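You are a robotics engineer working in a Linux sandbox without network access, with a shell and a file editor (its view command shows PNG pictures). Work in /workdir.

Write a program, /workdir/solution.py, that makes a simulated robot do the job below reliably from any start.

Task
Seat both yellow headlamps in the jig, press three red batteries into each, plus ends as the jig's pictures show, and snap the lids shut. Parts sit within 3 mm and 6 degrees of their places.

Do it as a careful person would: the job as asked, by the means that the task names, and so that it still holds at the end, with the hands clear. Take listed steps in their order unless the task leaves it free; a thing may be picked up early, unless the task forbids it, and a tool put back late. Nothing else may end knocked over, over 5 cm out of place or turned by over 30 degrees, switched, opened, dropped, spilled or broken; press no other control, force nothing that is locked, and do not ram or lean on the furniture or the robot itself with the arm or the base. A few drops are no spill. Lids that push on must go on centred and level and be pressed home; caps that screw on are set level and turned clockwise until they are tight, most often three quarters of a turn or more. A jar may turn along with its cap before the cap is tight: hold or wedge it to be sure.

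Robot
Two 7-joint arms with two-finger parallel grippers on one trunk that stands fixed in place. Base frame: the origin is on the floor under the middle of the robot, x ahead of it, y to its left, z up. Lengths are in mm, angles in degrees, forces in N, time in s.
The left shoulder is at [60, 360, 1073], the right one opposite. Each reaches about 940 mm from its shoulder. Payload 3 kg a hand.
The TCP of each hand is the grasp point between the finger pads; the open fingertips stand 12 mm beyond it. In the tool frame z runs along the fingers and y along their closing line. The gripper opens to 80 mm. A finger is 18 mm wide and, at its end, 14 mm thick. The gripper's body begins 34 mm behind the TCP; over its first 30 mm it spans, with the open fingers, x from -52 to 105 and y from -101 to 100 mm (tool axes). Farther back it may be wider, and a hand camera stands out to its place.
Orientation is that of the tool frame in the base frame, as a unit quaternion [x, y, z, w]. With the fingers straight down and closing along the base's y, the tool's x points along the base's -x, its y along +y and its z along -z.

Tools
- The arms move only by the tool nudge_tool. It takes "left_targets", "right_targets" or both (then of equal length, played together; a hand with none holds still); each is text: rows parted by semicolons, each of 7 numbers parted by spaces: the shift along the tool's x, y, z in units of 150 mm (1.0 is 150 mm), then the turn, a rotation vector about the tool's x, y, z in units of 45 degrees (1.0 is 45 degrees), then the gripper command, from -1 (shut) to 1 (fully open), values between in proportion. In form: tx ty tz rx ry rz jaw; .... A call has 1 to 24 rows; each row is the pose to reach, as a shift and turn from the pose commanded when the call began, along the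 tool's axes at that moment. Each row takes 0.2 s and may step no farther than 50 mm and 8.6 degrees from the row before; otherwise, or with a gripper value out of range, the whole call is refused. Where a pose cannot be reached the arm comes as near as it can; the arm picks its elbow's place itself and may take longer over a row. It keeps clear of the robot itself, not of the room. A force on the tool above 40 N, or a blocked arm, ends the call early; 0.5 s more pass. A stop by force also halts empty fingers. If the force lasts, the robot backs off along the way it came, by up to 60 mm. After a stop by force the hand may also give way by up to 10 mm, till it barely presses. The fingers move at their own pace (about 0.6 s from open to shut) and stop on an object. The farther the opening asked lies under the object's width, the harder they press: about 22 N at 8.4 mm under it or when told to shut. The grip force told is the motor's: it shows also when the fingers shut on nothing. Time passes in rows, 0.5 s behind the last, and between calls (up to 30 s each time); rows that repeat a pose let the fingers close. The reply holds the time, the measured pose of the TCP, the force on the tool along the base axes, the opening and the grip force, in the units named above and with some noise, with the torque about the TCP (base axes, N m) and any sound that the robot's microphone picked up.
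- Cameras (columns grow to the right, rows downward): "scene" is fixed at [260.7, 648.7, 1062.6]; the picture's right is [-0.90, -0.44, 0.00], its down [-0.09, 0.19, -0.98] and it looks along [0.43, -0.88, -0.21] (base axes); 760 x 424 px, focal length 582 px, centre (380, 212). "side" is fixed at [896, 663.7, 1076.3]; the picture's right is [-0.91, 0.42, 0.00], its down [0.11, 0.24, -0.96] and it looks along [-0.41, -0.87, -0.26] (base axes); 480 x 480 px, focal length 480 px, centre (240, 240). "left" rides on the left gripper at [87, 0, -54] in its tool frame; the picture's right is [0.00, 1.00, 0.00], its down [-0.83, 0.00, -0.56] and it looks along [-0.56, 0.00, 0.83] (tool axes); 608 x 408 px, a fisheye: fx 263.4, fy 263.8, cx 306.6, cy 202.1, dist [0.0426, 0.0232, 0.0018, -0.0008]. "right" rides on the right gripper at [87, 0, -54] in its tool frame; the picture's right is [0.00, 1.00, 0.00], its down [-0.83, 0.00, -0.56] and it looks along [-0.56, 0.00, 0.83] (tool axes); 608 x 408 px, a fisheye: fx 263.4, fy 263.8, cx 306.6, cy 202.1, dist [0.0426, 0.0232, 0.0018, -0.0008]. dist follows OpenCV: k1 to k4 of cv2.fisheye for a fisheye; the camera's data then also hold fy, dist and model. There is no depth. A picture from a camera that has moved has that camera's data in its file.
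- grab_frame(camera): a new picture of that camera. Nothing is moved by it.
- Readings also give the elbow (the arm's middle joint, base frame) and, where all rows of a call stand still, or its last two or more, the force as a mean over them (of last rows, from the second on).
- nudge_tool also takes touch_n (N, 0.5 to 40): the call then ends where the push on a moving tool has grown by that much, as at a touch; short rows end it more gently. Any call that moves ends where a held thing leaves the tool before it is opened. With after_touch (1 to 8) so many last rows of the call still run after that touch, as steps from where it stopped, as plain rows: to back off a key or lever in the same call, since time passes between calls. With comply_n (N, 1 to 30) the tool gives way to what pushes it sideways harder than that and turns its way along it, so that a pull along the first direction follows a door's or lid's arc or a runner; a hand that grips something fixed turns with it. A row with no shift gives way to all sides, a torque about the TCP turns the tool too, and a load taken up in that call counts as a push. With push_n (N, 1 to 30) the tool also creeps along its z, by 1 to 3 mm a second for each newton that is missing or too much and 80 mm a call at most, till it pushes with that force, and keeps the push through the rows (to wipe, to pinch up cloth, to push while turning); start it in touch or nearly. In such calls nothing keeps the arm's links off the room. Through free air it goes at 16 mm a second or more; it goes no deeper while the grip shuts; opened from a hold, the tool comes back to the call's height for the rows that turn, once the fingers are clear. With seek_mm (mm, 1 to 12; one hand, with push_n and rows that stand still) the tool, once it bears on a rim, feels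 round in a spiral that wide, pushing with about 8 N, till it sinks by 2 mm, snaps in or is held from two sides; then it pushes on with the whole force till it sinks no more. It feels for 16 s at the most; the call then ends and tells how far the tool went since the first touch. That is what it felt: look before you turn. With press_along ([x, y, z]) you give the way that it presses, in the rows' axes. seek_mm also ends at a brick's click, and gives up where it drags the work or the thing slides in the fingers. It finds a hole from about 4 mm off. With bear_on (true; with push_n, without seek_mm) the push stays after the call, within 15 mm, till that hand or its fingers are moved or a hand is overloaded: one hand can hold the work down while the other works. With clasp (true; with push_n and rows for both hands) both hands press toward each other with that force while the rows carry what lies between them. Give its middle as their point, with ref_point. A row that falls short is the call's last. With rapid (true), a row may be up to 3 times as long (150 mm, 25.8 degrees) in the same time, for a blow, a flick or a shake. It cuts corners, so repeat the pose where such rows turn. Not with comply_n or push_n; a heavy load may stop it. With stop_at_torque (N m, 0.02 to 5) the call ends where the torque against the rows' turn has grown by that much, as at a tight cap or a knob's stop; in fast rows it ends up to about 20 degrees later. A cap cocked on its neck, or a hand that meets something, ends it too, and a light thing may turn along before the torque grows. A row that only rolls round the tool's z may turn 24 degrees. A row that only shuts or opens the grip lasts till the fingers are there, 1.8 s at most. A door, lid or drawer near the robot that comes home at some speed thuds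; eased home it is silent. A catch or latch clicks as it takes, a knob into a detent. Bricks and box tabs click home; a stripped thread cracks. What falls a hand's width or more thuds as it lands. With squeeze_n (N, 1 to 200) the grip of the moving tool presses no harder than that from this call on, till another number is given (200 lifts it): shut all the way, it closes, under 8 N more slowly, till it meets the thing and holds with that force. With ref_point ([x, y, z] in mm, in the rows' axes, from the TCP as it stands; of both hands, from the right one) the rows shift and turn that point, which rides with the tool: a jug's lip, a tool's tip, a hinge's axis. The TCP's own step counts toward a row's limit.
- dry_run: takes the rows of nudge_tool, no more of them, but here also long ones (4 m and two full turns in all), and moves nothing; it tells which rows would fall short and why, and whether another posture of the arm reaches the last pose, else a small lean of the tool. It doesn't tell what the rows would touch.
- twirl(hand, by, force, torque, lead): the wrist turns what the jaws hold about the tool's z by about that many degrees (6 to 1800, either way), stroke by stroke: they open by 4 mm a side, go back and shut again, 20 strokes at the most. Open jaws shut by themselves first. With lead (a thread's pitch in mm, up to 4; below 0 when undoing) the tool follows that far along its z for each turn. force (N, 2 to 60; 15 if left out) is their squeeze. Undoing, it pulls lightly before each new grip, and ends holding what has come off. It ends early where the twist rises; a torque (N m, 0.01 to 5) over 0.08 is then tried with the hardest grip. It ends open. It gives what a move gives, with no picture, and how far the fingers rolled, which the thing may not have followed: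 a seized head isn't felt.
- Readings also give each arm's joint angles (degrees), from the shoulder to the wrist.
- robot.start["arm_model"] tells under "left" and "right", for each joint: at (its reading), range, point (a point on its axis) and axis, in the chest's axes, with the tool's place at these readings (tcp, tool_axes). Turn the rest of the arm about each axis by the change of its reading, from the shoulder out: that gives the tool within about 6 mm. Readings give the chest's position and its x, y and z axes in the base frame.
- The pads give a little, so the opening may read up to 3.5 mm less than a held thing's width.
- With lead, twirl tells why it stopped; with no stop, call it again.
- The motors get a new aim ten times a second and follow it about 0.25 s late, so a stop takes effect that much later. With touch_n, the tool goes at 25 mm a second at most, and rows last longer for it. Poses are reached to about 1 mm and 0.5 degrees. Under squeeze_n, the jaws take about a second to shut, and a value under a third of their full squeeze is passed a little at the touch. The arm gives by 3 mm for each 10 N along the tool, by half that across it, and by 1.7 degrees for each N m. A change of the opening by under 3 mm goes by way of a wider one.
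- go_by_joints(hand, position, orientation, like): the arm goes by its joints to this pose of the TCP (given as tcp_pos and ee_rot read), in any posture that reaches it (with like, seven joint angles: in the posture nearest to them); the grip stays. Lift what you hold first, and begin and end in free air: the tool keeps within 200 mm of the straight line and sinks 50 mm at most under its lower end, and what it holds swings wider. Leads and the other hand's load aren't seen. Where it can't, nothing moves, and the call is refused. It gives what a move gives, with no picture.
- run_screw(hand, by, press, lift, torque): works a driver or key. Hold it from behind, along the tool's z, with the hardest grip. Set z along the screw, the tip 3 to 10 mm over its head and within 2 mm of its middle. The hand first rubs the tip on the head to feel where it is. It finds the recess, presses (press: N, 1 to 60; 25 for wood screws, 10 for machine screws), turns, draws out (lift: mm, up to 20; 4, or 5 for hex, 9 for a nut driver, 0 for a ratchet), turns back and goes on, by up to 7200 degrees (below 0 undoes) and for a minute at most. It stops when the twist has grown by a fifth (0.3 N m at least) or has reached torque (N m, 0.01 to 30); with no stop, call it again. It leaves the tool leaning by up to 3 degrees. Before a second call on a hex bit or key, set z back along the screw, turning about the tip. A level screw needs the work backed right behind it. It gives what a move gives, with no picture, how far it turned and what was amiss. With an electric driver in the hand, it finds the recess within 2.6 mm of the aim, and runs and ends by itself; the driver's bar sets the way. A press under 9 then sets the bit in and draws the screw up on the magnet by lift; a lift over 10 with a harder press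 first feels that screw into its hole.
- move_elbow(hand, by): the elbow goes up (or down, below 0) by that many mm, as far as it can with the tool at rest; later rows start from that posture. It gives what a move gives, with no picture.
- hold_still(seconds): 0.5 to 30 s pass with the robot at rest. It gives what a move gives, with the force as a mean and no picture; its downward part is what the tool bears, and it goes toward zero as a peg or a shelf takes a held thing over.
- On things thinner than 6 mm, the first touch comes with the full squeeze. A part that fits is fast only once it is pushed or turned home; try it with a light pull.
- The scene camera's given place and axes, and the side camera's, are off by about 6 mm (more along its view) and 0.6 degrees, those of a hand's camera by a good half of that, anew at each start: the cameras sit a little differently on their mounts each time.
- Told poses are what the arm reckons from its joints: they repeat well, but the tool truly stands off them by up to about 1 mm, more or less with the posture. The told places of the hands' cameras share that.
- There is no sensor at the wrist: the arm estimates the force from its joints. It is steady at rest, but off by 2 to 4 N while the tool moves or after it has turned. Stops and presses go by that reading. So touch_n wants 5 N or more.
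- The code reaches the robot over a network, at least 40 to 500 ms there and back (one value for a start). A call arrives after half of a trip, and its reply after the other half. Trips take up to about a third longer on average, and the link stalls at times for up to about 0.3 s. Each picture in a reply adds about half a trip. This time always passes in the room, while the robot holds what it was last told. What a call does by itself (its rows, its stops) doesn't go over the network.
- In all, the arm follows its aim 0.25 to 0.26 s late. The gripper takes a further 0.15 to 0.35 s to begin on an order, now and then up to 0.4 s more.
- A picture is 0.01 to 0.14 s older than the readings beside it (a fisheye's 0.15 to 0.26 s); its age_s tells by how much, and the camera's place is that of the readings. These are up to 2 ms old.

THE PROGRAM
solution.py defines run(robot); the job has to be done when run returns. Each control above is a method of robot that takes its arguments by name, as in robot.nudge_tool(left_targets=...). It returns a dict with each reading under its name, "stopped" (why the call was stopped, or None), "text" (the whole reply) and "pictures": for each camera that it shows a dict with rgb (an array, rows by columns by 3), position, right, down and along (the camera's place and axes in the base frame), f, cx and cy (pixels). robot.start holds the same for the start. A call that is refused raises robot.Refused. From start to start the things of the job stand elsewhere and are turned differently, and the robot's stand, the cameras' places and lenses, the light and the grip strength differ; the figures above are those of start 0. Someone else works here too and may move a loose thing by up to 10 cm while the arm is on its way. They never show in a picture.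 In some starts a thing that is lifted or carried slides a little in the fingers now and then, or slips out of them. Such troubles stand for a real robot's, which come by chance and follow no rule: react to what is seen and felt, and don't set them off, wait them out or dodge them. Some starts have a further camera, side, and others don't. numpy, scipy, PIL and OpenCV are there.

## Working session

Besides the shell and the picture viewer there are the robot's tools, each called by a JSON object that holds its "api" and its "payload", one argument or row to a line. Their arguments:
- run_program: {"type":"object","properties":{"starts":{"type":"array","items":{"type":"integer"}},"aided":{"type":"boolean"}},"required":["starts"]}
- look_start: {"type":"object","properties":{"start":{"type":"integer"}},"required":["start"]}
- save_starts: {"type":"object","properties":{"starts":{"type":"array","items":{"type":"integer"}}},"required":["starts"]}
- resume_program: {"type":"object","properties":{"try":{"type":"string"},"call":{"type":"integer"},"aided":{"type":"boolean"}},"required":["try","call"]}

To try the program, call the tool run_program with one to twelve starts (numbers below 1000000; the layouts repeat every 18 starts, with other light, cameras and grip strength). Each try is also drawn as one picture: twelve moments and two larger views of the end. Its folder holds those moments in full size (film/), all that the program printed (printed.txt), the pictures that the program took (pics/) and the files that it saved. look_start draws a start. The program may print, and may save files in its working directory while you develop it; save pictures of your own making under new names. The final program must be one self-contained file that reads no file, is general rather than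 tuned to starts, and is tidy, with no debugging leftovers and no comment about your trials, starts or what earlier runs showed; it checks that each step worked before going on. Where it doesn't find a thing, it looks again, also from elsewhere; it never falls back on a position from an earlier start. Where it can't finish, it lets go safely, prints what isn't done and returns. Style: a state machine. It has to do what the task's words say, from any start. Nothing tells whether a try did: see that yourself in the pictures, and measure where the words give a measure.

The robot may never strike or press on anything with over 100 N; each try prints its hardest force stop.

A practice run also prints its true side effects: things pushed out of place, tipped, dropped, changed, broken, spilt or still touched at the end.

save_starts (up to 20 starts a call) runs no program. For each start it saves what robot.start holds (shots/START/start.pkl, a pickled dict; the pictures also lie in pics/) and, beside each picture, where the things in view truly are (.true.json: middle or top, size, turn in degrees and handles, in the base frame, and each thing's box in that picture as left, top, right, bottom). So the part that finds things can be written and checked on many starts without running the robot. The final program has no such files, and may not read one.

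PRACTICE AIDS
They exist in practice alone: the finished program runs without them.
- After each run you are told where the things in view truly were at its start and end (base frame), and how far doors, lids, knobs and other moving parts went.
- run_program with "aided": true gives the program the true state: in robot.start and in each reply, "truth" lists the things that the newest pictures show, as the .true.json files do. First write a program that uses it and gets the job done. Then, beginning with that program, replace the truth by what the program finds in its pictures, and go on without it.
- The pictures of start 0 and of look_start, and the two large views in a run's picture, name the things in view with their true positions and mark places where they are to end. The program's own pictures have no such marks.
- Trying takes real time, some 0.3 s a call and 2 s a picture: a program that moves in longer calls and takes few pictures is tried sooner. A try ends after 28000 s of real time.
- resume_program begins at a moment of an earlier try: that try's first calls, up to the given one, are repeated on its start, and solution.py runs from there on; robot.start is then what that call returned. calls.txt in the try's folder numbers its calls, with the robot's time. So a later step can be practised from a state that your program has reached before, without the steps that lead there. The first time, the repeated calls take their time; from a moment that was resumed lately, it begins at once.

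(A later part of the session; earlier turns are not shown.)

```bash
cd /workdir && cat src/c_planning.py
```

```text
# ---------------------------------------------------------------------------- planning

DOWN = np.diag([-1.0, 1.0, -1.0])           # fingers down, camera on the robot's side
WRIST_BACK, WRIST_OFFSET, ARM_STRETCH = 207.0, 88.0, 715.0
HOVER = 32.0                                # height from which the last move is a slow one
LID_OPENING = 76.0


def attitude(yaw, lean=(0, 0, 0)):
    """Tool axes: turned about the vertical, then leant by a rotation vector."""
    return turn(lean) @ turn(yaw * Z) @ DOWN


@functools.lru_cache(maxsize=256)
def hand_boxes(opening, closing_to=None):
    return np.array(finger_boxes(opening, closing_to) + HAND_BOXES)


class Reach:
    """What one arm can reach, and the paths that its wrist allows."""

    def __init__(self, shoulder, roll_range):
        self.shoulder, self.roll_range = np.array(shoulder, float), roll_range
        self.rest = Pose(self.shoulder + (390, -math.copysign(10, shoulder[1]), -43), DOWN)
        self.watch = self.shoulder + (560, -math.copysign(170, shoulder[1]), -40)

    def split(self, tool):
        """Lean, yaw and wrist roll of a pose; the yaw is unwrapped as the last joint sees it."""
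        lean = unit(np.cross(-Z, tool.R[:, 2])) * angle_between(-Z, tool.R[:, 2])
        yaw = Pose(R=turn(-lean) @ tool.R @ DOWN).yaw()
        wrist = tool @ (0, 0, -WRIST_BACK) - self.shoulder
        bearing, middle = math.degrees(math.atan2(wrist[1], wrist[0])), np.mean(self.roll_range)
        roll = (yaw - bearing - middle + 180) % 360 - 180 + middle
        return lean, bearing + roll, roll

    def spare(self, tool):
        """How much farther the arm could stretch."""
        wrist = tool @ (0, 0, -WRIST_BACK) - self.shoulder
        along = wrist @ tool.R[:, 2]
        return ARM_STRETCH - math.hypot(norm(wrist - along * tool.R[:, 2]) - WRIST_OFFSET, along)

    def allows(self, tool):
        low, high = self.roll_range
        return self.spare(tool) > 0 and low + 12 < self.split(tool)[2] < high - 12

    def line(self, start, goal, step=45.0, turn_step=7.8):
        """Evenly spaced poses after `start` up to `goal`."""
        (lean_a, yaw_a, _), (lean_b, yaw_b, _) = self.split(start), self.split(goal)
        swing = abs(yaw_b - yaw_a) + norm(lean_b - lean_a)
        count = max(1, math.ceil(max(norm(goal.p - start.p) / step, swing / turn_step)))
        return [Pose(start.p + k * (goal.p - start.p),
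                     attitude(yaw_a + k * (yaw_b - yaw_a), lean_a + k * (lean_b - lean_a)))
                for k in np.arange(1, count + 1) / count]

    def route(self, start, goal, body, obstacles):
        """Corner poses of a free way: straight, else over the top and nearer to the robot."""
        needed = min(10.0, *(clearance(carried(end, body), obstacles) - 1 for end in (start, goal)))
        detours = itertools.product((0, 25, 60, 120), (0, 50, 110, 180))
        for rise, back in sorted(detours, key=sum):
            corners = [goal]
            if rise or back:
                height = max(start.p[2], goal.p[2]) + rise
                corners = [Pose(np.r_[end.p[0] - back, end.p[1], height], end.R) for end in (start, goal)] + [goal]
            poses = [pose for a, b in zip([start] + corners, corners) for pose in self.line(a, b, 12.0, 6.0)]
            if all(self.spare(pose) > -3 and clearance(carried(pose, body), obstacles) >= needed for pose in poses):
                return corners
        return None

    def effort(self, start, goal):
        """Roughly the seconds that a move takes."""
        return max(norm(goal.p - start.p) / 225, abs(self.split(goal)[1] - self.split(start)[1]) / 39)


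def viewpoint(target, distance, R, bearing=25.0):
    """The tool pose whose camera sees a target this far off, `bearing` from the fingers' direction."""
    sight = np.array([-math.sin(math.radians(bearing)), 0, math.cos(math.radians(bearing))])
    return Pose(target - R @ (CAMERA_MOUNT.p + distance * sight), R)


@dataclass(eq=False)
class Thing:
    """A loose lamp or battery."""
    kind: str
    pose: Pose
    seen_from: float = math.inf             # distance of the camera that measured it
    setbacks: int = 0

    def boxes(self, pose=None):
        return carried(pose or self.pose, lamp_boxes() if self.kind == "lamp" else battery_boxes())

    def rest_height(self):
        return LAMP_HEIGHT if self.kind == "lamp" else BATTERY_RADIUS

    def middle(self):
        return self.pose @ (HINGE_X * X * (self.kind == "lamp"))

    def mismatch(self, other):
        """Under 1 where two sightings may be of the same thing."""
        apart = norm((self.middle() - other.middle())[:2])
        if self.kind == "lamp":
            return apart / 45
        return apart / (24 if abs(self.pose.R[:, 0] @ other.pose.R[:, 0]) > 0.9 else 14)

    def outline(self):
        return OPEN_LAMP if self.kind == "lamp" else BATTERY


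@dataclass
class Grip:
    """A way of holding a thing: the tool in the thing's frame before and after the jaws square it up."""
    style: str
    tool: Pose
    held: Pose
    opening: float
    width: float
    cost: float


def dip(tool):
    """How far the fingertips' lowest corner lies under the origin of the tool's parent frame."""
    return -min((tool @ (x, 0, FINGER_END))[2] for x in (-9, 9))


def sunk(tool, depth):
    """The tool, moved up or down to where its dip is this deep."""
    return tool.shifted((dip(tool) - depth) * Z)


def both_ways(*values):
    return [0] + [sign * value for value in values for sign in (1, -1)]


def overlook(tool):
    """How steeply the hand camera looks down on the origin of the tool's parent frame."""
    return 90 - angle_between(tool @ CAMERA_MOUNT.p, Z)


def lamp_grips():
    """Across the two ends, clear of the button, leaning toward or away from the lid."""
    grips = []
    for yaw, lean, depth, opening in itertools.product((0, 180), both_ways(10, 18, 25, 32), (12.5, 10, 8.5), (80, 75)):
        tool = Pose(R=attitude(yaw, lean * Y))
        tool = sunk(tool.shifted(-(tool @ (0, 0, 7)) * X), depth + abs(lean) / 32)
        cost = abs(lean) / 8 + (12.5 - depth) + (80 - opening) / 3 + max(0.0, 25 - overlook(tool)) / 3
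        grips.append(Grip("lamp", tool, tool, opening, LAMP_LENGTH, cost))
    return grips


def end_grips():
    """By the ends, which centres a battery for its slot; any lean about its axis will do."""
    grips = []
    for yaw, lean, across, opening in itertools.product((90, -90), both_ways(10, 18, 25, 31, 35, 40),
                                                        both_ways(3, 5.5, 6.7), (57, 52)):
        R = attitude(yaw, lean * X)
        for depth in (8.5, 9.5):
            tool = Pose(-R @ (across, 0, depth), R)
            if dip(tool) < 4.5:
                cost = abs(lean) / 8 + abs(across) / 4 + depth - 8.5 + (57 - opening) / 4
                grips.append(Grip("ends", tool, tool, opening, BATTERY_LENGTH, cost))
                break
    return grips


def side_grips():
    """By the sides, to fetch a battery whose ends are hemmed in; taken askew, it swings into line."""
    grips = []
    for yaw, lean, along, skew, spare in itertools.product((0, 180), both_ways(15, 25, 35), both_ways(7, 13),
                                                           both_ways(20, 38), (14, 8, 4.5)):
        R = attitude(yaw, lean * Y)
        held = sunk(Pose(-(R @ (0, 0, FINGER_END)) * X, R), 3.7 + abs(lean) / 60)
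        slant = math.radians(skew)
        opening = 2 * BATTERY_RADIUS / math.cos(slant) + 18 * abs(math.tan(slant)) + spare
        cost = abs(lean) / 8 + abs(along) / 4 + abs(skew) / 8 + (14 - spare) / 3
        if not (skew and abs(along) > 7):
            tool = level(along * X, skew) @ held
            grips.append(Grip("sides", tool, held.shifted(along * X), opening, 2 * BATTERY_RADIUS, cost))
    return grips


def nip_grips():
    """By the sides of one end with the very fingertips, for a battery that sticks up out of a wrong slot."""
    grips = []
    for yaw, end, lean, depth in itertools.product((0, 180), (1, -1), (12, 6, 18, 28, -8), (2.6, 1.8, 1.0)):
        R = attitude(yaw, -end * lean * Y)
        tool = sunk(Pose((15 * end - (R @ (0, 0, FINGER_END))[0]) * X, R), depth)
        grips.append(Grip("sides", tool, tool, 17.0, 2 * BATTERY_RADIUS, 24 - 2 * depth + abs(lean - 12) / 8))
    return grips


GRIPS = {"lamp": sorted(lamp_grips(), key=lambda grip: grip.cost),
         "battery": sorted(end_grips() + side_grips() + nip_grips(), key=lambda grip: grip.cost)}


def slot_pose(lamp, slot, plus):
    """The pose of a battery seated in a slot with its plus end toward this sign of the lamp's y."""
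    return lamp @ level(((slot - 1) * SLOT_PITCH, 0, -SLOT_DEPTH), 90 * plus)


def release_pose(grip, target, lean, in_slot):
    """Where the tool lets go over a target.  A battery held by its ends may be rolled to any lean;
    over a slot it is dropped from where the fingertips just clear the rim."""
    if grip.style != "ends":
        return target @ grip.held
    present = math.degrees(math.atan2(grip.held.R[1, 2], -grip.held.R[2, 2]))
    tool = Pose(R=turn((lean - present) * X)) @ grip.held
    return target @ (sunk(tool, -SLOT_DEPTH - 0.7).shifted(-0.5 * X) if in_slot else tool)


def lamp_tows():
    """Shifts of a lamp under the shut fingertips, each with the (tool, stroke) pairs that bring it about."""
    tools = [Pose(R=attitude(yaw) @ turn(lean * Y)) for lean in both_ways(15) for yaw in range(0, 360, 45)]
    tools = [sunk(tool.shifted(5 * X - tool @ (0, 0, FINGER_END)), 0) for tool in tools]
    shifts = [turn(heading * Z) @ (length * X) for length in (20, 35, 50) for heading in range(0, 360, 45)]
    return [(shift, [(tool, shift) for tool in tools]) for shift in shifts]


def battery_tows():
    """The same for a battery: it slides along its axis, and sideways it rolls half as far as the fingertips go."""
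    options = []
    for shift in (sign * shift for shift in (7 * Y, 15 * X, 30 * X, 45 * X, 70 * X) for sign in (1, -1)):
        ways = []
        for lean, across, yaw in itertools.product(both_ways(12, 22, 30, 36), (0, 1, -1), (90, -90, 0, 180)):
            R, face = (attitude(yaw, lean * X), turn(lean * X) @ Y) if yaw % 180 else (attitude(yaw, lean * Y), Y)
            play = (6 if yaw % 180 else 11) - abs(shift[1]) / 2
            tool = Pose(face * (across * play - shift[1] / 2) - FINGER_END * R[:, 2], R)
            tool = tool.shifted(-BATTERY_RADIUS * R[:, 2]) if yaw % 180 else sunk(tool, -BATTERY_RADIUS)
            ways.append((tool, shift + shift[1] * face))
        options.append((shift, ways))
    return options


TOWS = {"lamp": lamp_tows(), "battery": battery_tows()}


def lid_grip(lamp, angle, yaw, lean, radius, depth):
    """The tool pose that pinches a lid across its two ends, `radius` from the hinge and `depth` beyond the TCP."""
    return lamp @ Pose(lid_frame(angle) @ (radius, 0, -3), attitude(yaw, -lean * Y)) @ Pose(-depth * Z)


@dataclass
class Transfer:
    """One pick and place; `place` is (pocket,), (pocket, slot), or () for a spot on the bench."""
    hand: str
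    thing: Thing
    grip: Grip
    target: Pose
    place: tuple
    lean: float
    cost: float

    def end(self):
        return release_pose(self.grip, self.target, self.lean, len(self.place) == 2)

    def start(self):
        return self.thing.pose @ self.grip.tool

    def drop(self):
        """How far the thing still has to fall when it is let go."""
        return (self.end() @ self.grip.held.inverse()).p[2] - self.target.p[2]

    def up(self):
        return self.thing.pose.R[:, 2]

    def opening(self):
        return self.grip.opening

    def body(self):
        return hand_boxes(self.grip.opening, self.grip.width)


@dataclass
class Tow:
    """A stroke that draws a thing out of a tight corner; `tool` is in the thing's frame."""
    hand: str
    thing: Thing
    tool: Pose
    stroke: np.ndarray
    target: Pose

    def start(self):
        return self.thing.pose @ self.tool

    def up(self):
        return Z

    def opening(self):
        return 0.0

    def body(self):
        return hand_boxes(0)


def easy(pick):
    """Whether a pick is a firm grip with room to spare."""
    cost, _, grip = pick
    return cost - grip.cost < 8 and grip.cost < 18


class Planner:
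    """Chooses arms, grips and spots among the obstacles as last seen."""

    def __init__(self, reaches, bench, obstacles, room):
        self.reaches, self.bench = reaches, bench
        self.tight, self.roomy = obstacles + margin(0.7), obstacles + margin(room)

    def approach_cost(self, hand, tool, up, body):
        """The cost of a straight approach along `up`, or None where it is blocked or out of reach."""
        reach = self.reaches[hand]
        if not reach.allows(tool) or not reach.allows(tool.shifted(HOVER * up)):
            return None
        swept = np.vstack([carried(tool.shifted(rise * up), body) for rise in (0, 10, HOVER)])
        if clearance(swept, self.tight, 1) < 0.2:
            return None
        return 3 * max(0.0, 1 - reach.spare(tool) / 15) + 8 * (clearance(swept, self.roomy, 1) < 0.2)

    def confirms(self, step):
        """Whether the approach of a planned step is still free."""
        return self.approach_cost(step.hand, step.start(), step.up(), step.body()) is not None

    def picks(self, thing, hands, styles=("lamp", "ends", "sides"), most=math.inf):
        """Feasible (cost, hand, grip) for a thing, the cheapest first."""
        options = []
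        for hand in hands:
            roomy = 0
            for grip in (grip for grip in GRIPS[thing.kind] if grip.style in styles):
                body = hand_boxes(grip.opening, grip.width)
                extra = self.approach_cost(hand, thing.pose @ grip.tool, thing.pose.R[:, 2], body)
                if extra is not None:
                    options.append((grip.cost + extra, hand, grip))
                    roomy += extra < 8
                    if roomy >= most:
                        break
        return sorted(options, key=lambda option: option[0])

    def direct(self, thing, picks, target, place):
        """The cheapest transfer straight to a target, or None."""
        best = None
        for cost, hand, grip in picks:
            if best and cost > best.cost:
                break
            if grip.style == "sides" and place:
                continue
            for lean in both_ways(8, 14, 20, 25) if grip.style == "ends" else [0]:
                transfer = Transfer(hand, thing, grip, target, place, lean, cost + abs(lean) / 5)
                extra = self.approach_cost(hand, transfer.end(), Z, hand_boxes(grip.width + 8, grip.width))
                if extra is not None:
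                    transfer.cost += extra + max(0.0, transfer.drop() - 10) / 2
                    best = transfer if best is None or transfer.cost < best.cost else best
                    break
        return best

    def spots(self, thing, keep_free):
        """Level, roomy places on the bench, near the thing and the jig first."""
        bench, taken = self.bench, np.vstack([self.roomy, keep_free])
        half_x, half_y = (24, 54) if thing.kind == "lamp" else (43, 16)
        room = [box((-half_x, half_x), (-half_y, half_y), (3 - thing.rest_height(), 20))]
        points = [(x, bench.table @ (x, y, 0)) for x in range(-145, 61, 15) for y in range(-330, 331, 20)]
        for x, point in sorted(points, key=lambda at: norm(at[1] - thing.pose.p) + 1.5 * norm(at[1] - bench.jig.p)):
            if thing.kind == "battery" and bench.under_lids(point, 10):
                continue
            floor = bench.floor(point)
            for yaw in (0,) if x < -100 or thing.kind == "lamp" else (90, 0):
                pose = level(np.r_[point[:2], floor + thing.rest_height()], bench.table.yaw() + yaw)
                corners = [pose @ (i * 26, j * min(half_y, 36), 0) for i in (-1, 1) for j in (-1, 1)]
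                flat = all(bench.floor(corner) == floor for corner in corners)
                needed = np.vstack([carried(pose, room), thing.boxes(pose.shifted(2 * Z))])
                if flat and floor < bench.jig.p[2] and clearance(needed, taken, 1) > 0.2:
                    yield pose
                    if thing.kind == "battery":
                        yield pose @ level((0, 0, 0), 180)

    def staged(self, thing, picks, targets, keep_free):
        """A transfer to a spot from which some arm can take the thing on to one of the targets, or None."""
        best = None
        for rank, spot in enumerate(itertools.islice(self.spots(thing, keep_free), 150)):
            transfer, there = self.direct(thing, picks, spot, ()), Thing(thing.kind, spot)
            again = self.picks(there, self.reaches, ("lamp", "ends"), 12) if transfer else []
            onward = [step.cost for step in (self.direct(there, again, *target) for target in targets) if step]
            if onward:
                transfer.cost += min(onward) + rank / 4
                best = transfer if best is None or transfer.cost < best.cost else best
            if best and best.cost < picks[0][0] + 5 + rank / 2:
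                break
        return best

    def strokes(self, thing):
        """For each shift that leaves a thing on the same surface, a tow that brings it about."""
        bench, flat = self.bench, turn(thing.pose.yaw() * Z)
        for shift, ways in TOWS[thing.kind]:
            target = thing.pose.shifted(flat @ shift)
            swept = np.vstack([thing.boxes(thing.pose.shifted(k * flat @ shift + 2 * Z)) for k in (0.5, 1)])
            if (bench.floor(target.p) != bench.floor(thing.pose.p) or (bench.table.inverse() @ target.p)[0] < -150
                    or clearance(swept, self.tight, 1) < -0.5):
                continue
            best, least = None, math.inf
            for (tool, stroke), hand in itertools.product(ways, self.reaches):
                tow, cost = Tow(hand, thing, tool, flat @ stroke, target), 0
                for k in (0, 1, 0.5):
                    extra = self.approach_cost(hand, tow.start().shifted(k * tow.stroke), Z, tow.body())
                    cost += math.inf if extra is None else extra
                    if cost >= least:
                        break
                else:
                    best, least = tow, cost
                if least < 8:
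                    break
            if best:
                yield best

    def tow(self, thing, most=3):
        """The first stroke of the shortest series after which the thing can be gripped with room to spare, or None."""
        queue, visited = [(None, thing, 1)], [thing.pose.p]
        for first, stage, count in queue:
            for tow in self.strokes(stage):
                if len(visited) < 40 and min(norm(tow.target.p - point) for point in visited) > 3:
                    visited.append(tow.target.p)
                    after = Thing(thing.kind, tow.target)
                    if any(map(easy, self.picks(after, self.reaches, most=1))):
                        return first or tow
                    queue += [(first or tow, after, count + 1)] * (count < most)
        return None

    def press(self, hand, start, lamp, point, height):
        """The pose in which the shut fingertips' low edge, lying along a lamp, bears on a point of it."""
        options = []
        for yaw, lean in itertools.product((0, 180), (12, 20, 28, 36)):
            R = attitude(yaw, -lean * Y)
            low_edge = min((R @ (x, 0, FINGER_END) for x in (-9, 9)), key=lambda corner: corner[2])
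            tool = lamp @ Pose(point - low_edge, R)
            cost = self.approach_cost(hand, tool.shifted(height * Z), Z, hand_boxes(0))
            if cost is not None and self.reaches[hand].allows(tool):
                options.append((cost + lean / 8 + self.reaches[hand].effort(start, tool), tool))
        return min(options, key=lambda option: option[0], default=(math.inf, None))

    def lid_stroke(self, hand, yaw, lamp, angle, last):
        """The longest arc over which the hand can turn with a pinched lid: a pose for every 4 degrees."""
        best, body = [], hand_boxes(LID_OPENING, LAMP_LENGTH)
        for pinch, lean in itertools.product(((28, 0), (22, 5), (17, 6)), range(0, 48, 4)):
            arc = []
            for step in np.arange(0, min(41, angle - last + 4), 4):
                tool = lid_grip(lamp, angle - step, yaw, lean + step, *pinch)
                if not self.reaches[hand].allows(tool) or clearance(carried(tool, body), self.tight, 1) < 0.2:
                    break
                arc.append(tool)
            best = arc if len(arc) > len(best) + 2 * (pinch[1] > 0 and len(best) > 3) else best
        return best

    def in_sight(self, eye, target):
        """Whether nothing stands between a camera and a point."""
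        line = box((14, norm(eye - target)), (-1, 1), (-1, 1), Pose(target, upright(eye - target + 1e-3 * X)))
        return clearance([line], self.tight, 1) > 0

    def lookouts(self, hand, start, target, distance, body, sight=-Z):
        """Poses from which a hand's camera sees a target roughly along a line of sight, handy ones first."""
        reach, options = self.reaches[hand], []
        outward = unit((target - reach.shoulder) * (1, 1, 0))
        yaws = reach.split(start)[1] + np.arange(0, 360, 30)
        for yaw, lean, bearing in itertools.product(yaws, (0, 12, 24, 36), (12, 24, 36)):
            tool = viewpoint(target, distance, attitude(yaw, lean * np.cross(outward, Z)), bearing)
            if reach.allows(tool):
                astray = angle_between(target - tool @ CAMERA_MOUNT.p, sight)
                options.append((reach.effort(start, tool) + (max(0.0, astray - 8) / 10) ** 2 + lean / 24, tool))
        options.sort(key=lambda option: option[0])
        return (tool for _, tool in options
                if clearance(carried(tool, body), self.roomy) > 12 and self.in_sight(tool @ CAMERA_MOUNT.p, target))
```

```bash
cd /workdir && python - <<'E'
import cv2,numpy as np,glob,os
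t=[]
for n in (82,89,94,101,109,111,116,123,131,149,180,208):
    p=glob.glob('runs/027_start7021/pics/%03d_*.png'%n)[0]
    im=cv2.imread(p); c=cv2.resize(im[20:340,84:524],None,fx=1,fy=1); cv2.putText(c,os.path.basename(p),(3,14),0,.5,(0,0,255),2); t.append(c)
cv2.imwrite('tmp/m4.png',np.vstack([np.hstack(t[k:k+3]) for k in range(0,12,3)]))
E
cat hook.py; cat build.py
```

```text
# ---- dev hook
import sys; sys.path.insert(0,'/workdir')
import devhook
devhook.install(globals())
import sys,glob
parts=''.join(open(f).read() for f in sorted(glob.glob('/workdir/src/[a-e]_*.py')))
open('/workdir/sol.py','w').write(parts)
if len(sys.argv)>1:
    open('/workdir/solution.py','w').write(parts+(open(sys.argv[1]).read() if sys.argv[1]!='final' else ''))
```

View /workdir/tmp/m4.png

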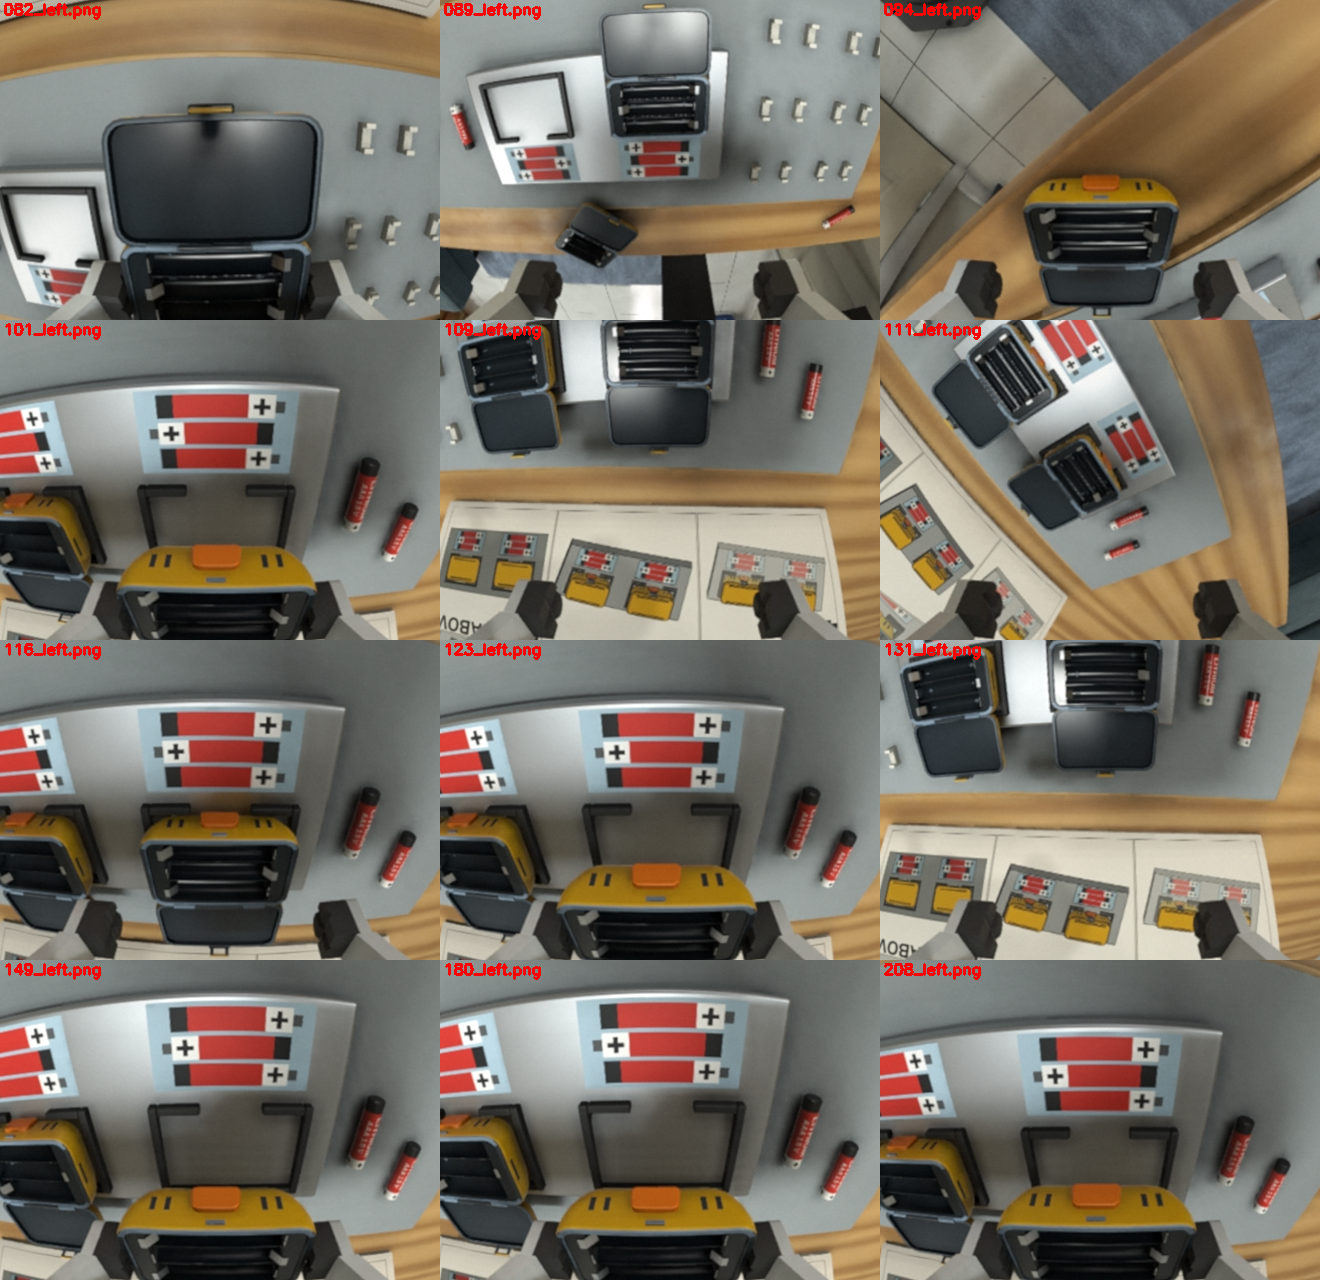

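```bash
cd /workdir && cat src/b_vision.py
```

```text
# ---------------------------------------------------------------------------- vision

LIGHT, BLUE, RED, YELLOW = range(4)
CHANNELS = np.array([[1 / 3, 1 / 3, 1 / 3], [0, 0, 1], [1, -2, 1], [-0.3, 1.3, -1]], np.float32)
CAMERA_MOUNT = Pose((86.7, 0, -53.1), np.array([[0, -0.82713, -0.56201], [1, 0, 0], [0, -0.56201, 0.82713]]))


class View:
    """A hand camera's picture as linear colour channels, with the camera's pose and a mask."""

    def __init__(self, picture, tcp, mount_error, blinds):
        u, _, vt = np.linalg.svd(np.array([picture[k] for k in ("right", "down", "along")], float).T)
        self.tool = Pose(tcp, u @ vt @ CAMERA_MOUNT.R.T)
        self.camera = self.tool @ CAMERA_MOUNT.shifted(mount_error)
        self.focal = np.array([picture["f"], picture["fy"]])
        self.centre = np.array([picture["cx"], picture["cy"]])
        self.distortion = np.r_[picture["dist"][::-1], 1.0]
        rgb = cv2.GaussianBlur(picture["rgb"].astype(np.float32), (0, 0), 0.7)
        rows, columns = np.indices(rgb.shape[:2])
        radius = np.hypot(columns - self.centre[0], rows - self.centre[1])
        self.mask = ((radius < 1.1 * self.focal[0]) & (rows < self.centre[1] + 0.55 * self.focal[1])).astype(np.uint8)
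        self.mask[:2] = 0
        self.layers = rgb @ CHANNELS.T / np.percentile(rgb.mean(2)[self.mask > 0], 75)
        self.mask = self.masked(carried(self.tool, blinds)) if len(blinds) else self.mask

    def pixels(self, points):
        q = (points - self.camera.p) @ self.camera.R
        off_axis = np.hypot(q[..., 0], q[..., 1]) + 1e-9
        angle = np.arctan2(off_axis, q[..., 2])
        scale = angle * np.polyval(self.distortion, angle ** 2) / off_axis
        return q[..., :2] * scale[..., None] * self.focal + self.centre

    def rays(self, pixels):
        q = (pixels - self.centre) / self.focal
        radius = angle = np.linalg.norm(q, axis=-1, keepdims=True)
        for _ in range(8):
            angle = radius / np.polyval(self.distortion, angle ** 2)
        return np.concatenate([unit(q) * np.sin(angle), np.cos(angle)], axis=-1) @ self.camera.R.T

    def masked(self, boxes):
        """The mask without what these boxes cover."""
        mask = self.mask.copy()
        for row in boxes:
            hull = cv2.convexHull(np.rint(self.pixels(box_points(row))).astype(np.int32))
            cv2.fillConvexPoly(mask, hull, 0)
            cv2.polylines(mask, [hull], True, 0, 3)
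        return mask

    def without(self, boxes):
        view = object.__new__(View)
        view.__dict__.update(self.__dict__, mask=self.masked(boxes))
        return view

    def sample(self, pixels):
        """All channels at a table of pixels, and whether each pixel can be seen."""
        where = pixels.astype(np.float32)
        return (cv2.remap(self.layers, where, None, cv2.INTER_LINEAR, borderMode=cv2.BORDER_REPLICATE),
                cv2.remap(self.mask, where, None, cv2.INTER_NEAREST) > 0)

    def shows(self, point):
        around = point + np.array([[8 * X, -8 * X, 8 * Y, -8 * Y]])
        return self.sample(self.pixels(around))[1].all()

    def patch(self, frame, xs, ys):
        """The same on a grid in the xy plane of a frame."""
        grid = np.stack(np.meshgrid(xs, ys, [0.0], indexing="ij"), axis=-1)[:, :, 0]
        return self.sample(self.pixels(frame @ grid))


def edge(a, b, rise, channel, count):
    """Points from a to b on an edge across which a channel grows in the direction `rise`."""
    a, b = np.array(a, float), np.array(b, float)
    return [np.r_[a + (b - a) * (k + 0.5) / count, rise, unit(b - a), channel] for k in range(count)]


def long_edge(x, rise, channel):
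    """An edge along a lamp's length."""
    return edge((x, -24, -0.3), (x, 24, -0.3), rise * X, channel, 10)


def end_edges(middle, y, channel):
    """The edges at both ends of a lamp or of its lid, rising outward."""
    return [row for side in (-1, 1)
            for row in edge((middle - 12, side * y, 0), (middle + 12, side * y, 0), side * Y, channel, 7)]


class Outline:
    """An edge model.  That of a round thing turns about its x to face the camera."""

    def __init__(self, rows, round_thing=False):
        rows = np.array(rows)
        self.points, self.rises, self.tangents = rows[:, :3], rows[:, 3:6], rows[:, 6:9]
        self.channels, self.round_thing = rows[:, 9].astype(int), round_thing

    def place(self, view, p, R, offsets=0.0):
        """Pixels of the points plus offsets, for one pose or a batch."""
        if self.round_thing:
            across = unit(np.cross(view.camera.p - p, R[..., 0]))
            R = np.stack([R[..., 0], across, np.cross(R[..., 0], across)], axis=-1)
        return view.pixels((self.points + offsets) @ np.swapaxes(R, -1, -2) + p[..., None, :])

    def contrast(self, views, p, R, span):
        """For a batch of poses, the share of the edges that rise as they should within +-span."""
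        total, index = 0.0, np.arange(len(self.points))
        for view in views:
            (high, seen_high), (low, seen_low) = (view.sample(self.place(view, p, R, side * span * self.rises))
                                                  for side in (1, -1))
            rise = (high - low)[:, index, self.channels]
            total = total + (np.tanh(rise / 0.3) * seen_high * seen_low).mean(1)
        return total / len(views)

    def search(self, views, starts, spread, spans, count=300):
        """The best pose near the starts, by resampling round the leaders in ever finer steps."""
        random = np.random.default_rng(0)
        p, R = np.array([s.p for s in starts]), np.array([s.R for s in starts])
        for step, span in enumerate(spans):
            leaders = np.argsort(-self.contrast(views, p, R, span))[:max(3, 24 - 4 * step)]
            parents = leaders[np.arange(count) % len(leaders)]
            noise = random.normal(size=(count, 6)) * spread * 0.72 ** step
            noise[:len(leaders)] = 0
            p, R = p[parents] + np.einsum("nij,nj->ni", R[parents], noise[:, :3]), R[parents] @ turn(noise[:, 3:])
        scores = self.contrast(views, p, R, spans[-1])
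        return Pose(p[scores.argmax()], R[scores.argmax()]), scores.max()

    def scan(self, view, p, R, radius):
        """Slide each of a batch of poses over the picture by up to `radius` mm: the best places and their scores."""
        pixels = self.place(view, p, R)
        along, up = (self.place(view, p, R, 0.1 * way) - pixels for way in (self.tangents, self.rises))
        normals = along[..., ::-1] * (1, -1)
        normals *= np.sign((normals * up).sum(-1, keepdims=True))
        bins = np.rint(np.arctan2(normals[..., 1], normals[..., 0]) * 8 / np.pi).astype(int) % 16
        distances = np.linalg.norm(p - view.camera.p, axis=1, keepdims=True)
        reach = int(radius * view.focal[0] / distances.mean())
        corner = np.floor(pixels.min((0, 1))) - reach
        pixels = np.rint(pixels - corner - reach).astype(int)
        columns, rows = map(np.arange, pixels.max((0, 1)) + 2 * reach + 1)
        values, seen = view.sample(np.stack(np.meshgrid(columns, rows), axis=-1) + corner)
        down, right = np.gradient(values, axis=(0, 1))
        slopes = np.array([cv2.dilate(right * math.cos(a) + down * math.sin(a), np.ones((3, 3)))
                           for a in np.arange(16) * np.pi / 8])
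        responses = np.moveaxis(np.tanh(np.maximum(slopes, 0) / 0.05) * seen[..., None], 3, 1).copy()
        windows = sliding_window_view(responses, (2 * reach + 1,) * 2, axis=(2, 3))[..., ::2, ::2]
        maps = np.array([windows[b, self.channels, at[:, 1], at[:, 0]].mean(0) for b, at in zip(bins, pixels)])
        best = np.array(np.unravel_index(maps.reshape(len(maps), -1).argmax(1), maps.shape[1:]))
        return view.camera.p + distances * view.rays(view.pixels(p) + 2 * best.T[:, ::-1] - reach), maps.max((1, 2))

    def edges(self, view, pose, reach):
        """Where each edge lies within `reach` pixels of the model: pixels, normals, found, seen."""
        pixels = self.place(view, pose.p, pose.R)
        normals = unit(self.place(view, pose.p, pose.R, 0.1 * self.tangents) - pixels)[:, ::-1] * (1, -1)
        normals *= np.sign(((self.place(view, pose.p, pose.R, 0.1 * self.rises) - pixels) * normals).sum(1))[:, None]
        steps, index = np.arange(-reach - 0.75, reach + 0.8, 0.25), np.arange(len(pixels))
        values, seen = view.sample(pixels[:, None] + steps[:, None] * normals[:, None])
        values = values[index, :, self.channels]
        slope, steps = values[:, 6:] - values[:, :-6], steps[3:-3]
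        peak, height = slope.argmax(1), slope.max(1, keepdims=True)
        weights = np.maximum(slope - 0.7 * height, 0) * (np.abs(steps - steps[peak][:, None]) < 2.1) + 1e-9
        offsets = weights @ steps / weights.sum(1)
        found = seen.all(1) & (peak > 0) & (peak < len(steps) - 1) & (height[:, 0] > 0.04)
        return pixels + offsets[:, None] * normals, normals, found, seen.all(1)

    def refine(self, views, start, spread, prior=None, reaches=(3, 2.5, 2)):
        """Fit the pose to the edges, held toward `prior` by `spread` (shift and turn, in its own axes)."""
        prior, spread, pose = prior or start, np.maximum(spread, 1e-3), start
        state = np.r_[prior.inverse() @ start.p, turn_vector(prior.R.T @ start.R)] / spread

        def moved(x):
            return prior @ Pose((x * spread)[:3], turn((x * spread)[3:]))

        def misses(x, measured):
            at = moved(x)
            return [((self.place(view, at.p, at.R) - pixels) * normals).sum(1)[found]
                    for view, (pixels, normals, found, _) in zip(views, measured)]

        def residuals(x, measured):
            errors = np.concatenate(misses(x, measured)) / 0.5
            return np.r_[np.sign(errors) * np.sqrt(np.log1p(errors ** 2)), x]

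        for reach in reaches:
            measured = [self.edges(view, pose, reach) for view in views]
            state = least_squares(residuals, state, args=(measured,), max_nfev=12).x
            pose = moved(state)
        support = [(np.abs(miss) < 1).sum() / max(seen.sum(), len(seen) / 2)
                   for miss, (_, _, _, seen) in zip(misses(state, measured), measured)]
        return pose, np.array(support)

    def track(self, view, expected, spread):
        """The pose near an expected one, and the share of its edges that the view shows there."""
        pose, _ = self.search([view], [expected], spread, (2, 2, 1.5, 1.2, 1, 1), count=400)
        pose, support = self.refine([view], pose, spread, expected)
        return pose, support[0]


def finger_outline(opening):
    """The borders of the dark finger pads, in the tool frame."""
    rows = []
    for side in (-1, 1):
        y = [side * (opening / 2 + offset) for offset in (1, 8, 9.25, 8.4)]
        rows += edge((9, y[2], -4), (9, y[2], 8), side * Y, LIGHT, 12)
        rows += edge((6.5, y[0], 11.4), (6.5, y[1], 11.4), Z, LIGHT, 8)
        rows += edge((-6, y[3], -5.8), (7, y[3], -5.8), -Z, LIGHT, 8)
        rows += edge((-8.3, y[0], -5.8), (-8.3, y[1] - side, -5.8), -Z, LIGHT, 6)
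    return Outline(rows)


def jig_outline(polarity=None):
    """The red bars of the jig's pictures; their ends too once the polarity is known."""
    rows = []
    for pocket, slot in itertools.product((0, 1), (0, 1, 2)):
        x, y = PICTURE_X + (slot - 1) * PICTURE_PITCH, (2 * pocket - 1) * POCKET_Y
        for side in (-1, 1):
            rows += edge((x + side * 4.49, y - 11, PICTURE_Z), (x + side * 4.49, y + 11, PICTURE_Z), -side * X, RED, 4)
            if polarity:
                end = y + side * (12.53 if side == polarity[pocket, slot] else 16.62)
                rows += edge((x - 3, end, PICTURE_Z), (x + 3, end, PICTURE_Z), -side * Y, RED, 3)
    return Outline(rows)


def battery_outline():
    """Sides and end rings of the red sleeve, and the step from it to the white and the black cap."""
    rows, r = [], BATTERY_RADIUS
    for side, end in ((-1, -15.75), (1, 14.25)):
        rows += edge((-14.5, side * r, 0), (13, side * r, 0), -side * Y, RED, 10)
        for angle in np.radians([-45, -22, 0, 22, 45]):
            point = np.array([end, r * math.sin(angle), r * math.cos(angle)])
            along = np.array([0, math.cos(angle), -math.sin(angle)])
            rows += edge(point - along, point + along, -side * X, RED, 1)
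            rows += edge(point - along, point + along, X, LIGHT, 1)
    return Outline(rows, round_thing=True)


RIM_EDGES = (long_edge(-18.2, -1, BLUE) + long_edge(-20.8, -1, YELLOW) + long_edge(18.2, 1, BLUE)
             + end_edges(0, 30.2, BLUE) + end_edges(0, 32.5, YELLOW)
             + [row for side in (-1, 1) for row in edge((21.7, side * 13, 0), (21.7, side * 25, 0), -X, BLUE, 4)])
LID_EDGES = long_edge(59.6, 1, BLUE) + end_edges(41.3, 30.6, BLUE) + end_edges(41.3, 32.5, YELLOW)
BAY_EDGES = [row for x in (-6, 6) for side in (-1, 1)
             for row in edge((x - 2.5, side * 23.3, -1.6), (x + 2.5, side * 23.3, -1.6), side * Y, LIGHT, 3)]
RIM, OPEN_LAMP = Outline(RIM_EDGES + BAY_EDGES), Outline(RIM_EDGES + BAY_EDGES + LID_EDGES)
BATTERY = battery_outline()
LEAFLET = Outline(edge((0, -200, 0), (0, 200, 0), X, BLUE, 30)
                  + [row for y in (-LEAFLET_WIDTH / 2, LEAFLET_WIDTH / 2)
                     for row in edge((2, y, 3.5), (60, y, 104), -np.sign(y) * Y, BLUE, 10)])


def measure_mount(picture, tcp, opening):
    """How far the camera sits off its told place, from where it sees its own fingers."""
    view = View(picture, tcp, np.zeros(3), [])
    outline = finger_outline(opening)
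    starts = [view.tool @ Pose(shift) for shift in itertools.product(np.arange(-12, 13, 3.0), repeat=3)]
    pose, _ = outline.search([view], starts, np.r_[2, 2, 2, 0, 0, 0], (2, 2, 1.5, 1, 1, 0.7))
    pose, support = outline.refine([view], pose, np.r_[10, 10, 10, 0, 0, 0])
    return -(view.tool.inverse() @ pose.p), support[0]


def peaks(values, floor, spacing):
    """Rows and columns of the local maxima above a floor, the highest first."""
    values = values.astype(np.float32)
    spots = np.argwhere((values >= cv2.dilate(values, np.ones((spacing, spacing)))) & (values > floor))
    return spots[np.argsort(-values[tuple(spots.T)])]


def find_jig(views, expected=None):
    """The jig and the plus direction of each slot, from pairs of red spots a pocket pitch apart."""
    guesses = []
    for view in views:
        spots = peaks(cv2.GaussianBlur(view.layers[..., RED] * view.mask, (0, 0), 4), 0.12, 11)[:25]
        rays = [ray / -ray[2] for ray in view.rays(spots[:, ::-1].astype(float)) if ray[2] < -0.3]
        for a, b in itertools.permutations(rays, 2):
            distance, across = 2 * POCKET_Y / norm(b - a), unit(b - a)
            middle = view.camera.p + distance * (a + b) / 2
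            if across[1] > 0.5 and 100 < distance < 500 and (not expected or abs(middle[2] - expected.p[2]) < 10):
                guesses.append((view, Pose(middle, upright(np.cross(across, Z))) @ Pose((-PICTURE_X, 0, 0))))
    bars = jig_outline()
    guesses.sort(key=lambda g: -bars.contrast([g[0]], g[1].p[None], g[1].R[None], 2.0)[0])
    best = None
    for guess in [guess for _, guess in guesses[:6]] + [expected] * bool(expected):
        pose, score = bars.search(views, [guess], np.r_[3, 4, 5, 0, 0, 2], (2, 2, 2, 1.5, 1.5, 1.2, 1.2))
        if best is None or score > best[1]:
            best = pose, score
    if best is None:
        return None
    polarity = read_polarity(views, best[0])
    pose, support = jig_outline(polarity).refine(views, best[0], np.r_[10, 10, 10, 0, 0, 5])
    return (pose, polarity) if support.max() > 0.7 else None


def read_polarity(views, jig):
    """For each (pocket, slot), the sign of the jig's y toward which the picture's white plus end lies."""
    polarity = {}
    for pocket, slot in itertools.product((0, 1), (0, 1, 2)):
        row = jig @ Pose((PICTURE_X + (slot - 1) * PICTURE_PITCH, (2 * pocket - 1) * POCKET_Y, 0))
        ends = np.array([15, 17, 19, 21.0])
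        patches = [view.patch(row, np.arange(-3, 4.0), np.r_[-ends, ends]) for view in views]
        lighter = sum((values[..., LIGHT] * np.repeat([-1, 1], 4)).sum() for values, seen in patches if seen.all())
        polarity[pocket, slot] = 1 if lighter > 0 else -1
    return polarity


def find_leaflet(views, table):
    """The leaflet behind the jig, from its bright lower edge and sides; `table` is the jig's foot."""
    starts = [table @ level((x, y, LEAFLET_EDGE), yaw) for x in range(106, 230, 8)
              for y in range(-160, 161, 10) for yaw in range(-12, 13, 3)]
    pose, _ = LEAFLET.search(views, starts, np.r_[4, 6, 0, 0, 0, 1.5], (7, 6, 5, 4, 3, 2, 2))
    pose, support = LEAFLET.refine(views, pose, np.r_[5, 5, 0, 0, 0, 2])
    return pose if support.max() > 0.5 else None


class Bench:
    """The surroundings: the table, the kit board, the jig with the pockets that hold a lamp, and the leaflet."""

    def __init__(self, jig):
        self.jig, self.leaflet, self.occupied = jig, None, set()
        self.table = jig.shifted(-JIG_HEIGHT * Z)

    def over_lamp(self, point):
        """Whether a point lies over a seated lamp or its open lid."""
        return any(np.all(np.abs((self.pocket(index).inverse() @ point)[:2] - (HINGE_X, 0)) < (41, 33))
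                   for index in self.occupied)

    def floor(self, point):
        """The height of the surface under a point."""
        if self.over_lamp(point):
            return self.jig.p[2] + LAMP_HEIGHT
        if np.all(np.abs((self.jig.inverse() @ point)[:2] - (-1.2, 0)) < (52, 100)):
            return self.jig.p[2]
        on_board = np.all(np.abs((self.table.inverse() @ point)[:2] - (7, -20)) < (105, 250))
        return self.table.p[2] + BOARD_HEIGHT * on_board

    def under_lids(self, point, border=0.0):
        """Whether the open lids of seated lamps would hem in a point."""
        x, y, z = self.jig.inverse() @ point
        return (x > 30 - border or z > 0) and abs(y) < 150 + border

    def holds(self, point):
        """Whether a point lies in the working area of the table."""
        x, y, _ = self.table.inverse() @ point
        return -200 < x < 330 and abs(y) < 560

    def meet(self, origin, ray, lift):
        """Where a ray comes down to `lift` over the surface."""
        for rise in (JIG_HEIGHT + LAMP_HEIGHT, JIG_HEIGHT, BOARD_HEIGHT, 0):
            height = self.table.p[2] + rise
            point = origin + ray * (height + lift - origin[2]) / min(ray[2], -1e-3)
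            if self.floor(point) > height - 3:
                break
        return point

    def printed_matter(self):
        """Boxes round the printed batteries, which must not be taken for real ones."""
        sheet = leaflet_sheet(self.leaflet)
        return ([box((-50, -14), (y - 20, y + 20), (0, 0), self.jig) for y in (-POCKET_Y, POCKET_Y)]
                + [box((0, 0), (y, y + 50), (z, z + 70), sheet)
                   for y in range(-200, 200, 50) for z in range(12, 290, 70)])

    def pocket(self, index):
        """The pose of a lamp seated in a pocket."""
        return self.jig @ Pose((POCKET_X, (2 * index - 1) * POCKET_Y, LAMP_HEIGHT))

    def boxes(self):
        """Table, board, jig, the battery cradles on the board, the pocket rims and the leaflet."""
        rows = [box((-230, 600), (-900, 900), (-40, 0), self.table),
                box((-98, 112), (-270, 230), (-5, BOARD_HEIGHT), self.table),
                box((-53, 51), (-100, 100), (-20, 0), self.jig)]
        rows += [box((x - 9, x + 9), (y - 3, y + 3), (5, BOARD_HEIGHT + 11.5), self.table)
                 for x in (-53, 7.5, 67.5) for y in (-236, -206, -164, -134)]
        rows += [box((POCKET_X - 25, POCKET_X + 25), (y - 35, y + 35), (0, 5), self.jig) for y in (-POCKET_Y, POCKET_Y)]
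        if self.leaflet:
            half = LEAFLET_WIDTH / 2
            rows += [box((0, 10), (-half, half), (-10, LEAFLET_LENGTH + 10), leaflet_sheet(self.leaflet)),
                     box((60, 200), (-half, half), (0, 120), self.leaflet)]
        return np.array(rows)


def plus_ahead(view, battery):
    """How much lighter the cap at a battery's +x is than the other, from -1 to 1; the plus cap is the white one."""
    axis = battery.R[:, 0]
    across = unit(np.cross(view.camera.p - battery.p, axis))
    front = Pose(battery.p, np.stack([axis, across, np.cross(axis, across)], axis=1))
    caps = np.array([16.5, 17.5, 18.5, 19.5])
    values, seen = view.patch(front @ Pose(4.8 * Z), np.r_[-caps, caps], np.arange(-2.5, 3))
    minus, plus = (np.median(values[end, :, LIGHT]) if seen[end].mean() > 0.5 else 0.4
                   for end in (slice(0, 4), slice(4, 8)))
    return (plus - minus) / (plus + minus + 0.1)


def find_batteries(view, bench, farthest):
    """Every battery that a view shows within a distance of the camera."""
    view, found = view.without(bench.printed_matter()), []
    colour = view.layers[..., RED] / (view.layers[..., LIGHT] + 0.15) * view.mask
    for spot in peaks(cv2.GaussianBlur(colour, (0, 0), 2.5), 0.28, 9):
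        point = bench.meet(view.camera.p, view.rays(spot[::-1].astype(float)), BATTERY_RADIUS)
        if norm(point - view.camera.p) > farthest or not bench.holds(point):
            continue
        if any(np.all(np.abs(other.inverse() @ point) < (22, 7, 20)) for other in found):
            continue
        starts = [level(point, yaw) @ Pose((shift, side, 0))
                  for yaw in range(0, 360, 10) for shift in (-12, -6, 0, 6, 12) for side in (-2.5, 0, 2.5)]
        pose, score = BATTERY.search([view], starts, np.r_[2, 2, 0, 0, 0, 5], (2.5, 2, 2, 1.5, 1.5), count=150)
        if score < 0.3:
            continue
        sight = unit(pose.p - view.camera.p)
        pose = Pose(bench.meet(view.camera.p, sight, BATTERY_RADIUS), pose.R)
        pose, support = BATTERY.refine([view], pose, np.r_[5, 5, 1.5, 0, 4, 10])
        if support[0] > 0.55 and all(norm(np.cross(sight, other.p - view.camera.p)) > 6 for other in found):
            found.append(Pose(pose.p, upright(pose.R[:, 0])))
    return found


def fit_lamp(view, point, radius=35.0):
    """The open lamp whose hinge is near a point, level or propped on an edge, and the share of its edges found."""
    tilts = [0 * X] + [turn(heading * Z) @ (tilt * X)
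                       for tilt, step in ((11, 60), (22, 30)) for heading in range(0, 360, step)]
    R = np.array([turn(tilt) @ turn(yaw * Z) for tilt in tilts for yaw in range(0, 360, 6)])
    p, scores = OPEN_LAMP.scan(view, point - HINGE_X * R[:, :, 0], R, radius)
    fits = []
    for index in np.argsort(-scores)[:12]:
        pose = Pose(p[index], R[index])
        if ribbing(view, pose) < 0:
            pose = pose @ level((2 * HINGE_X, 0, 0), 180)
        fits.append(OPEN_LAMP.refine([view], pose, np.r_[8, 8, 8, 10, 10, 10], reaches=(3, 2.5, 2, 2)))
    pose, support = max(fits, key=lambda fit: fit[1][0] + ribbing(view, fit[0]) / 2 + fit[0].R[2, 2])
    return pose, support[0]


def ribbing(view, lamp):
    """How much more detail the ribbed battery bay shows than the smooth lid, from -1 to 1."""
    detail = []
    for part in (lamp, lamp @ Pose(2 * HINGE_X * X)):
        values, seen = view.patch(part, np.arange(-13, 14.0), np.arange(-26, 27.0))
        light = np.sqrt(np.maximum(values[..., LIGHT], 0))
        detail.append((np.abs(light - cv2.GaussianBlur(light, (0, 0), 3)) * seen).sum())
    return (detail[0] - detail[1]) / (sum(detail) + 1e-9)


def find_lamps(view, bench, farthest):
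    """Every open lamp that a view shows within a distance of the camera, starting from dark patches."""
    plane = Pose(view.camera.p * (1, 1, 0) + bench.jig.p[2] * Z)
    view, steps, found = view.without(bench.printed_matter()), np.arange(-farthest, farthest, 3.0), []
    values, seen = view.patch(plane, steps, steps)
    dark = cv2.GaussianBlur(((values[..., LIGHT] < 0.5) & seen).astype(np.float32), (0, 0), 6)
    for spot in peaks(dark, 0.3, 15):
        point = bench.meet(view.camera.p, unit(plane @ np.r_[steps[spot], 0] - view.camera.p), LAMP_HEIGHT)
        if norm(point - view.camera.p) > farthest or not bench.holds(point):
            continue
        if all(norm(other @ (HINGE_X, 0, 0) - point) > 45 for other in found):
            pose, support = fit_lamp(view, point)
            convincing = support > 0.35 and support + ribbing(view, pose) > 1.05
            if convincing and all(norm(pose.p - other.p) > 30 for other in found):
                found.append(pose)
    return found


def triangulate(outline, views, pose):
    """Fit a thing to two views; it was found in the last one, whose line of sight leaves its height in doubt."""
    sight = unit(pose.p - views[-1].camera.p)
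    starts = [pose.shifted(depth * sight) @ Pose(R=turn(tilt * Y))
              for depth in np.arange(-14, 14.1, 2) for tilt in range(-24, 25, 6)]
    pose, _ = outline.search(views, starts, np.r_[1, 1, 1.5, 2, 3, 2], (2, 2, 1.5, 1.2, 1.2))
    return outline.refine(views, pose, np.r_[4, 4, 4, 6 * (not outline.round_thing), 6, 6])


def lid_angle(view, lamp):
    """How far a lid stands open: the angle at which a drawing, yellow outside and dark inside, fits best."""
    light = view.layers[..., LIGHT]
    yellow = np.tanh((view.layers[..., YELLOW] / (light + 0.1) - 0.22) / 0.1)
    fits = np.stack([0 * light, yellow, np.minimum(np.tanh((0.6 - light) / 0.1), -yellow) / 2]) * view.mask
    section = np.array([(i * x, j * y, 0) for x, y in ((20.7, 25), (18.5, 30.5), (13, 33))
                        for i in (-1, 1) for j in (-1, 1)])

    def score(angle):
        drawing = np.zeros(light.shape, np.uint8)
        for shell, depth in ((lamp, LAMP_HEIGHT - 5), (lamp @ lid_frame(angle) @ Pose(HINGE_X * X), LID_HEIGHT - 1)):
            inside_shows = bool((shell.inverse() @ view.camera.p)[2] > 0)
            faces = [np.vstack([section, section - depth * Z])] + [section] * inside_shows
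            for colour, points in enumerate(faces, 1):
                hull = cv2.convexHull(np.rint(view.pixels(shell @ points)).astype(np.int32))
                cv2.fillConvexPoly(drawing, hull, colour)
        return sum(fits[colour][drawing == colour].sum() for colour in (1, 2))

    return float(max(range(0, 181, 2), key=score))
```

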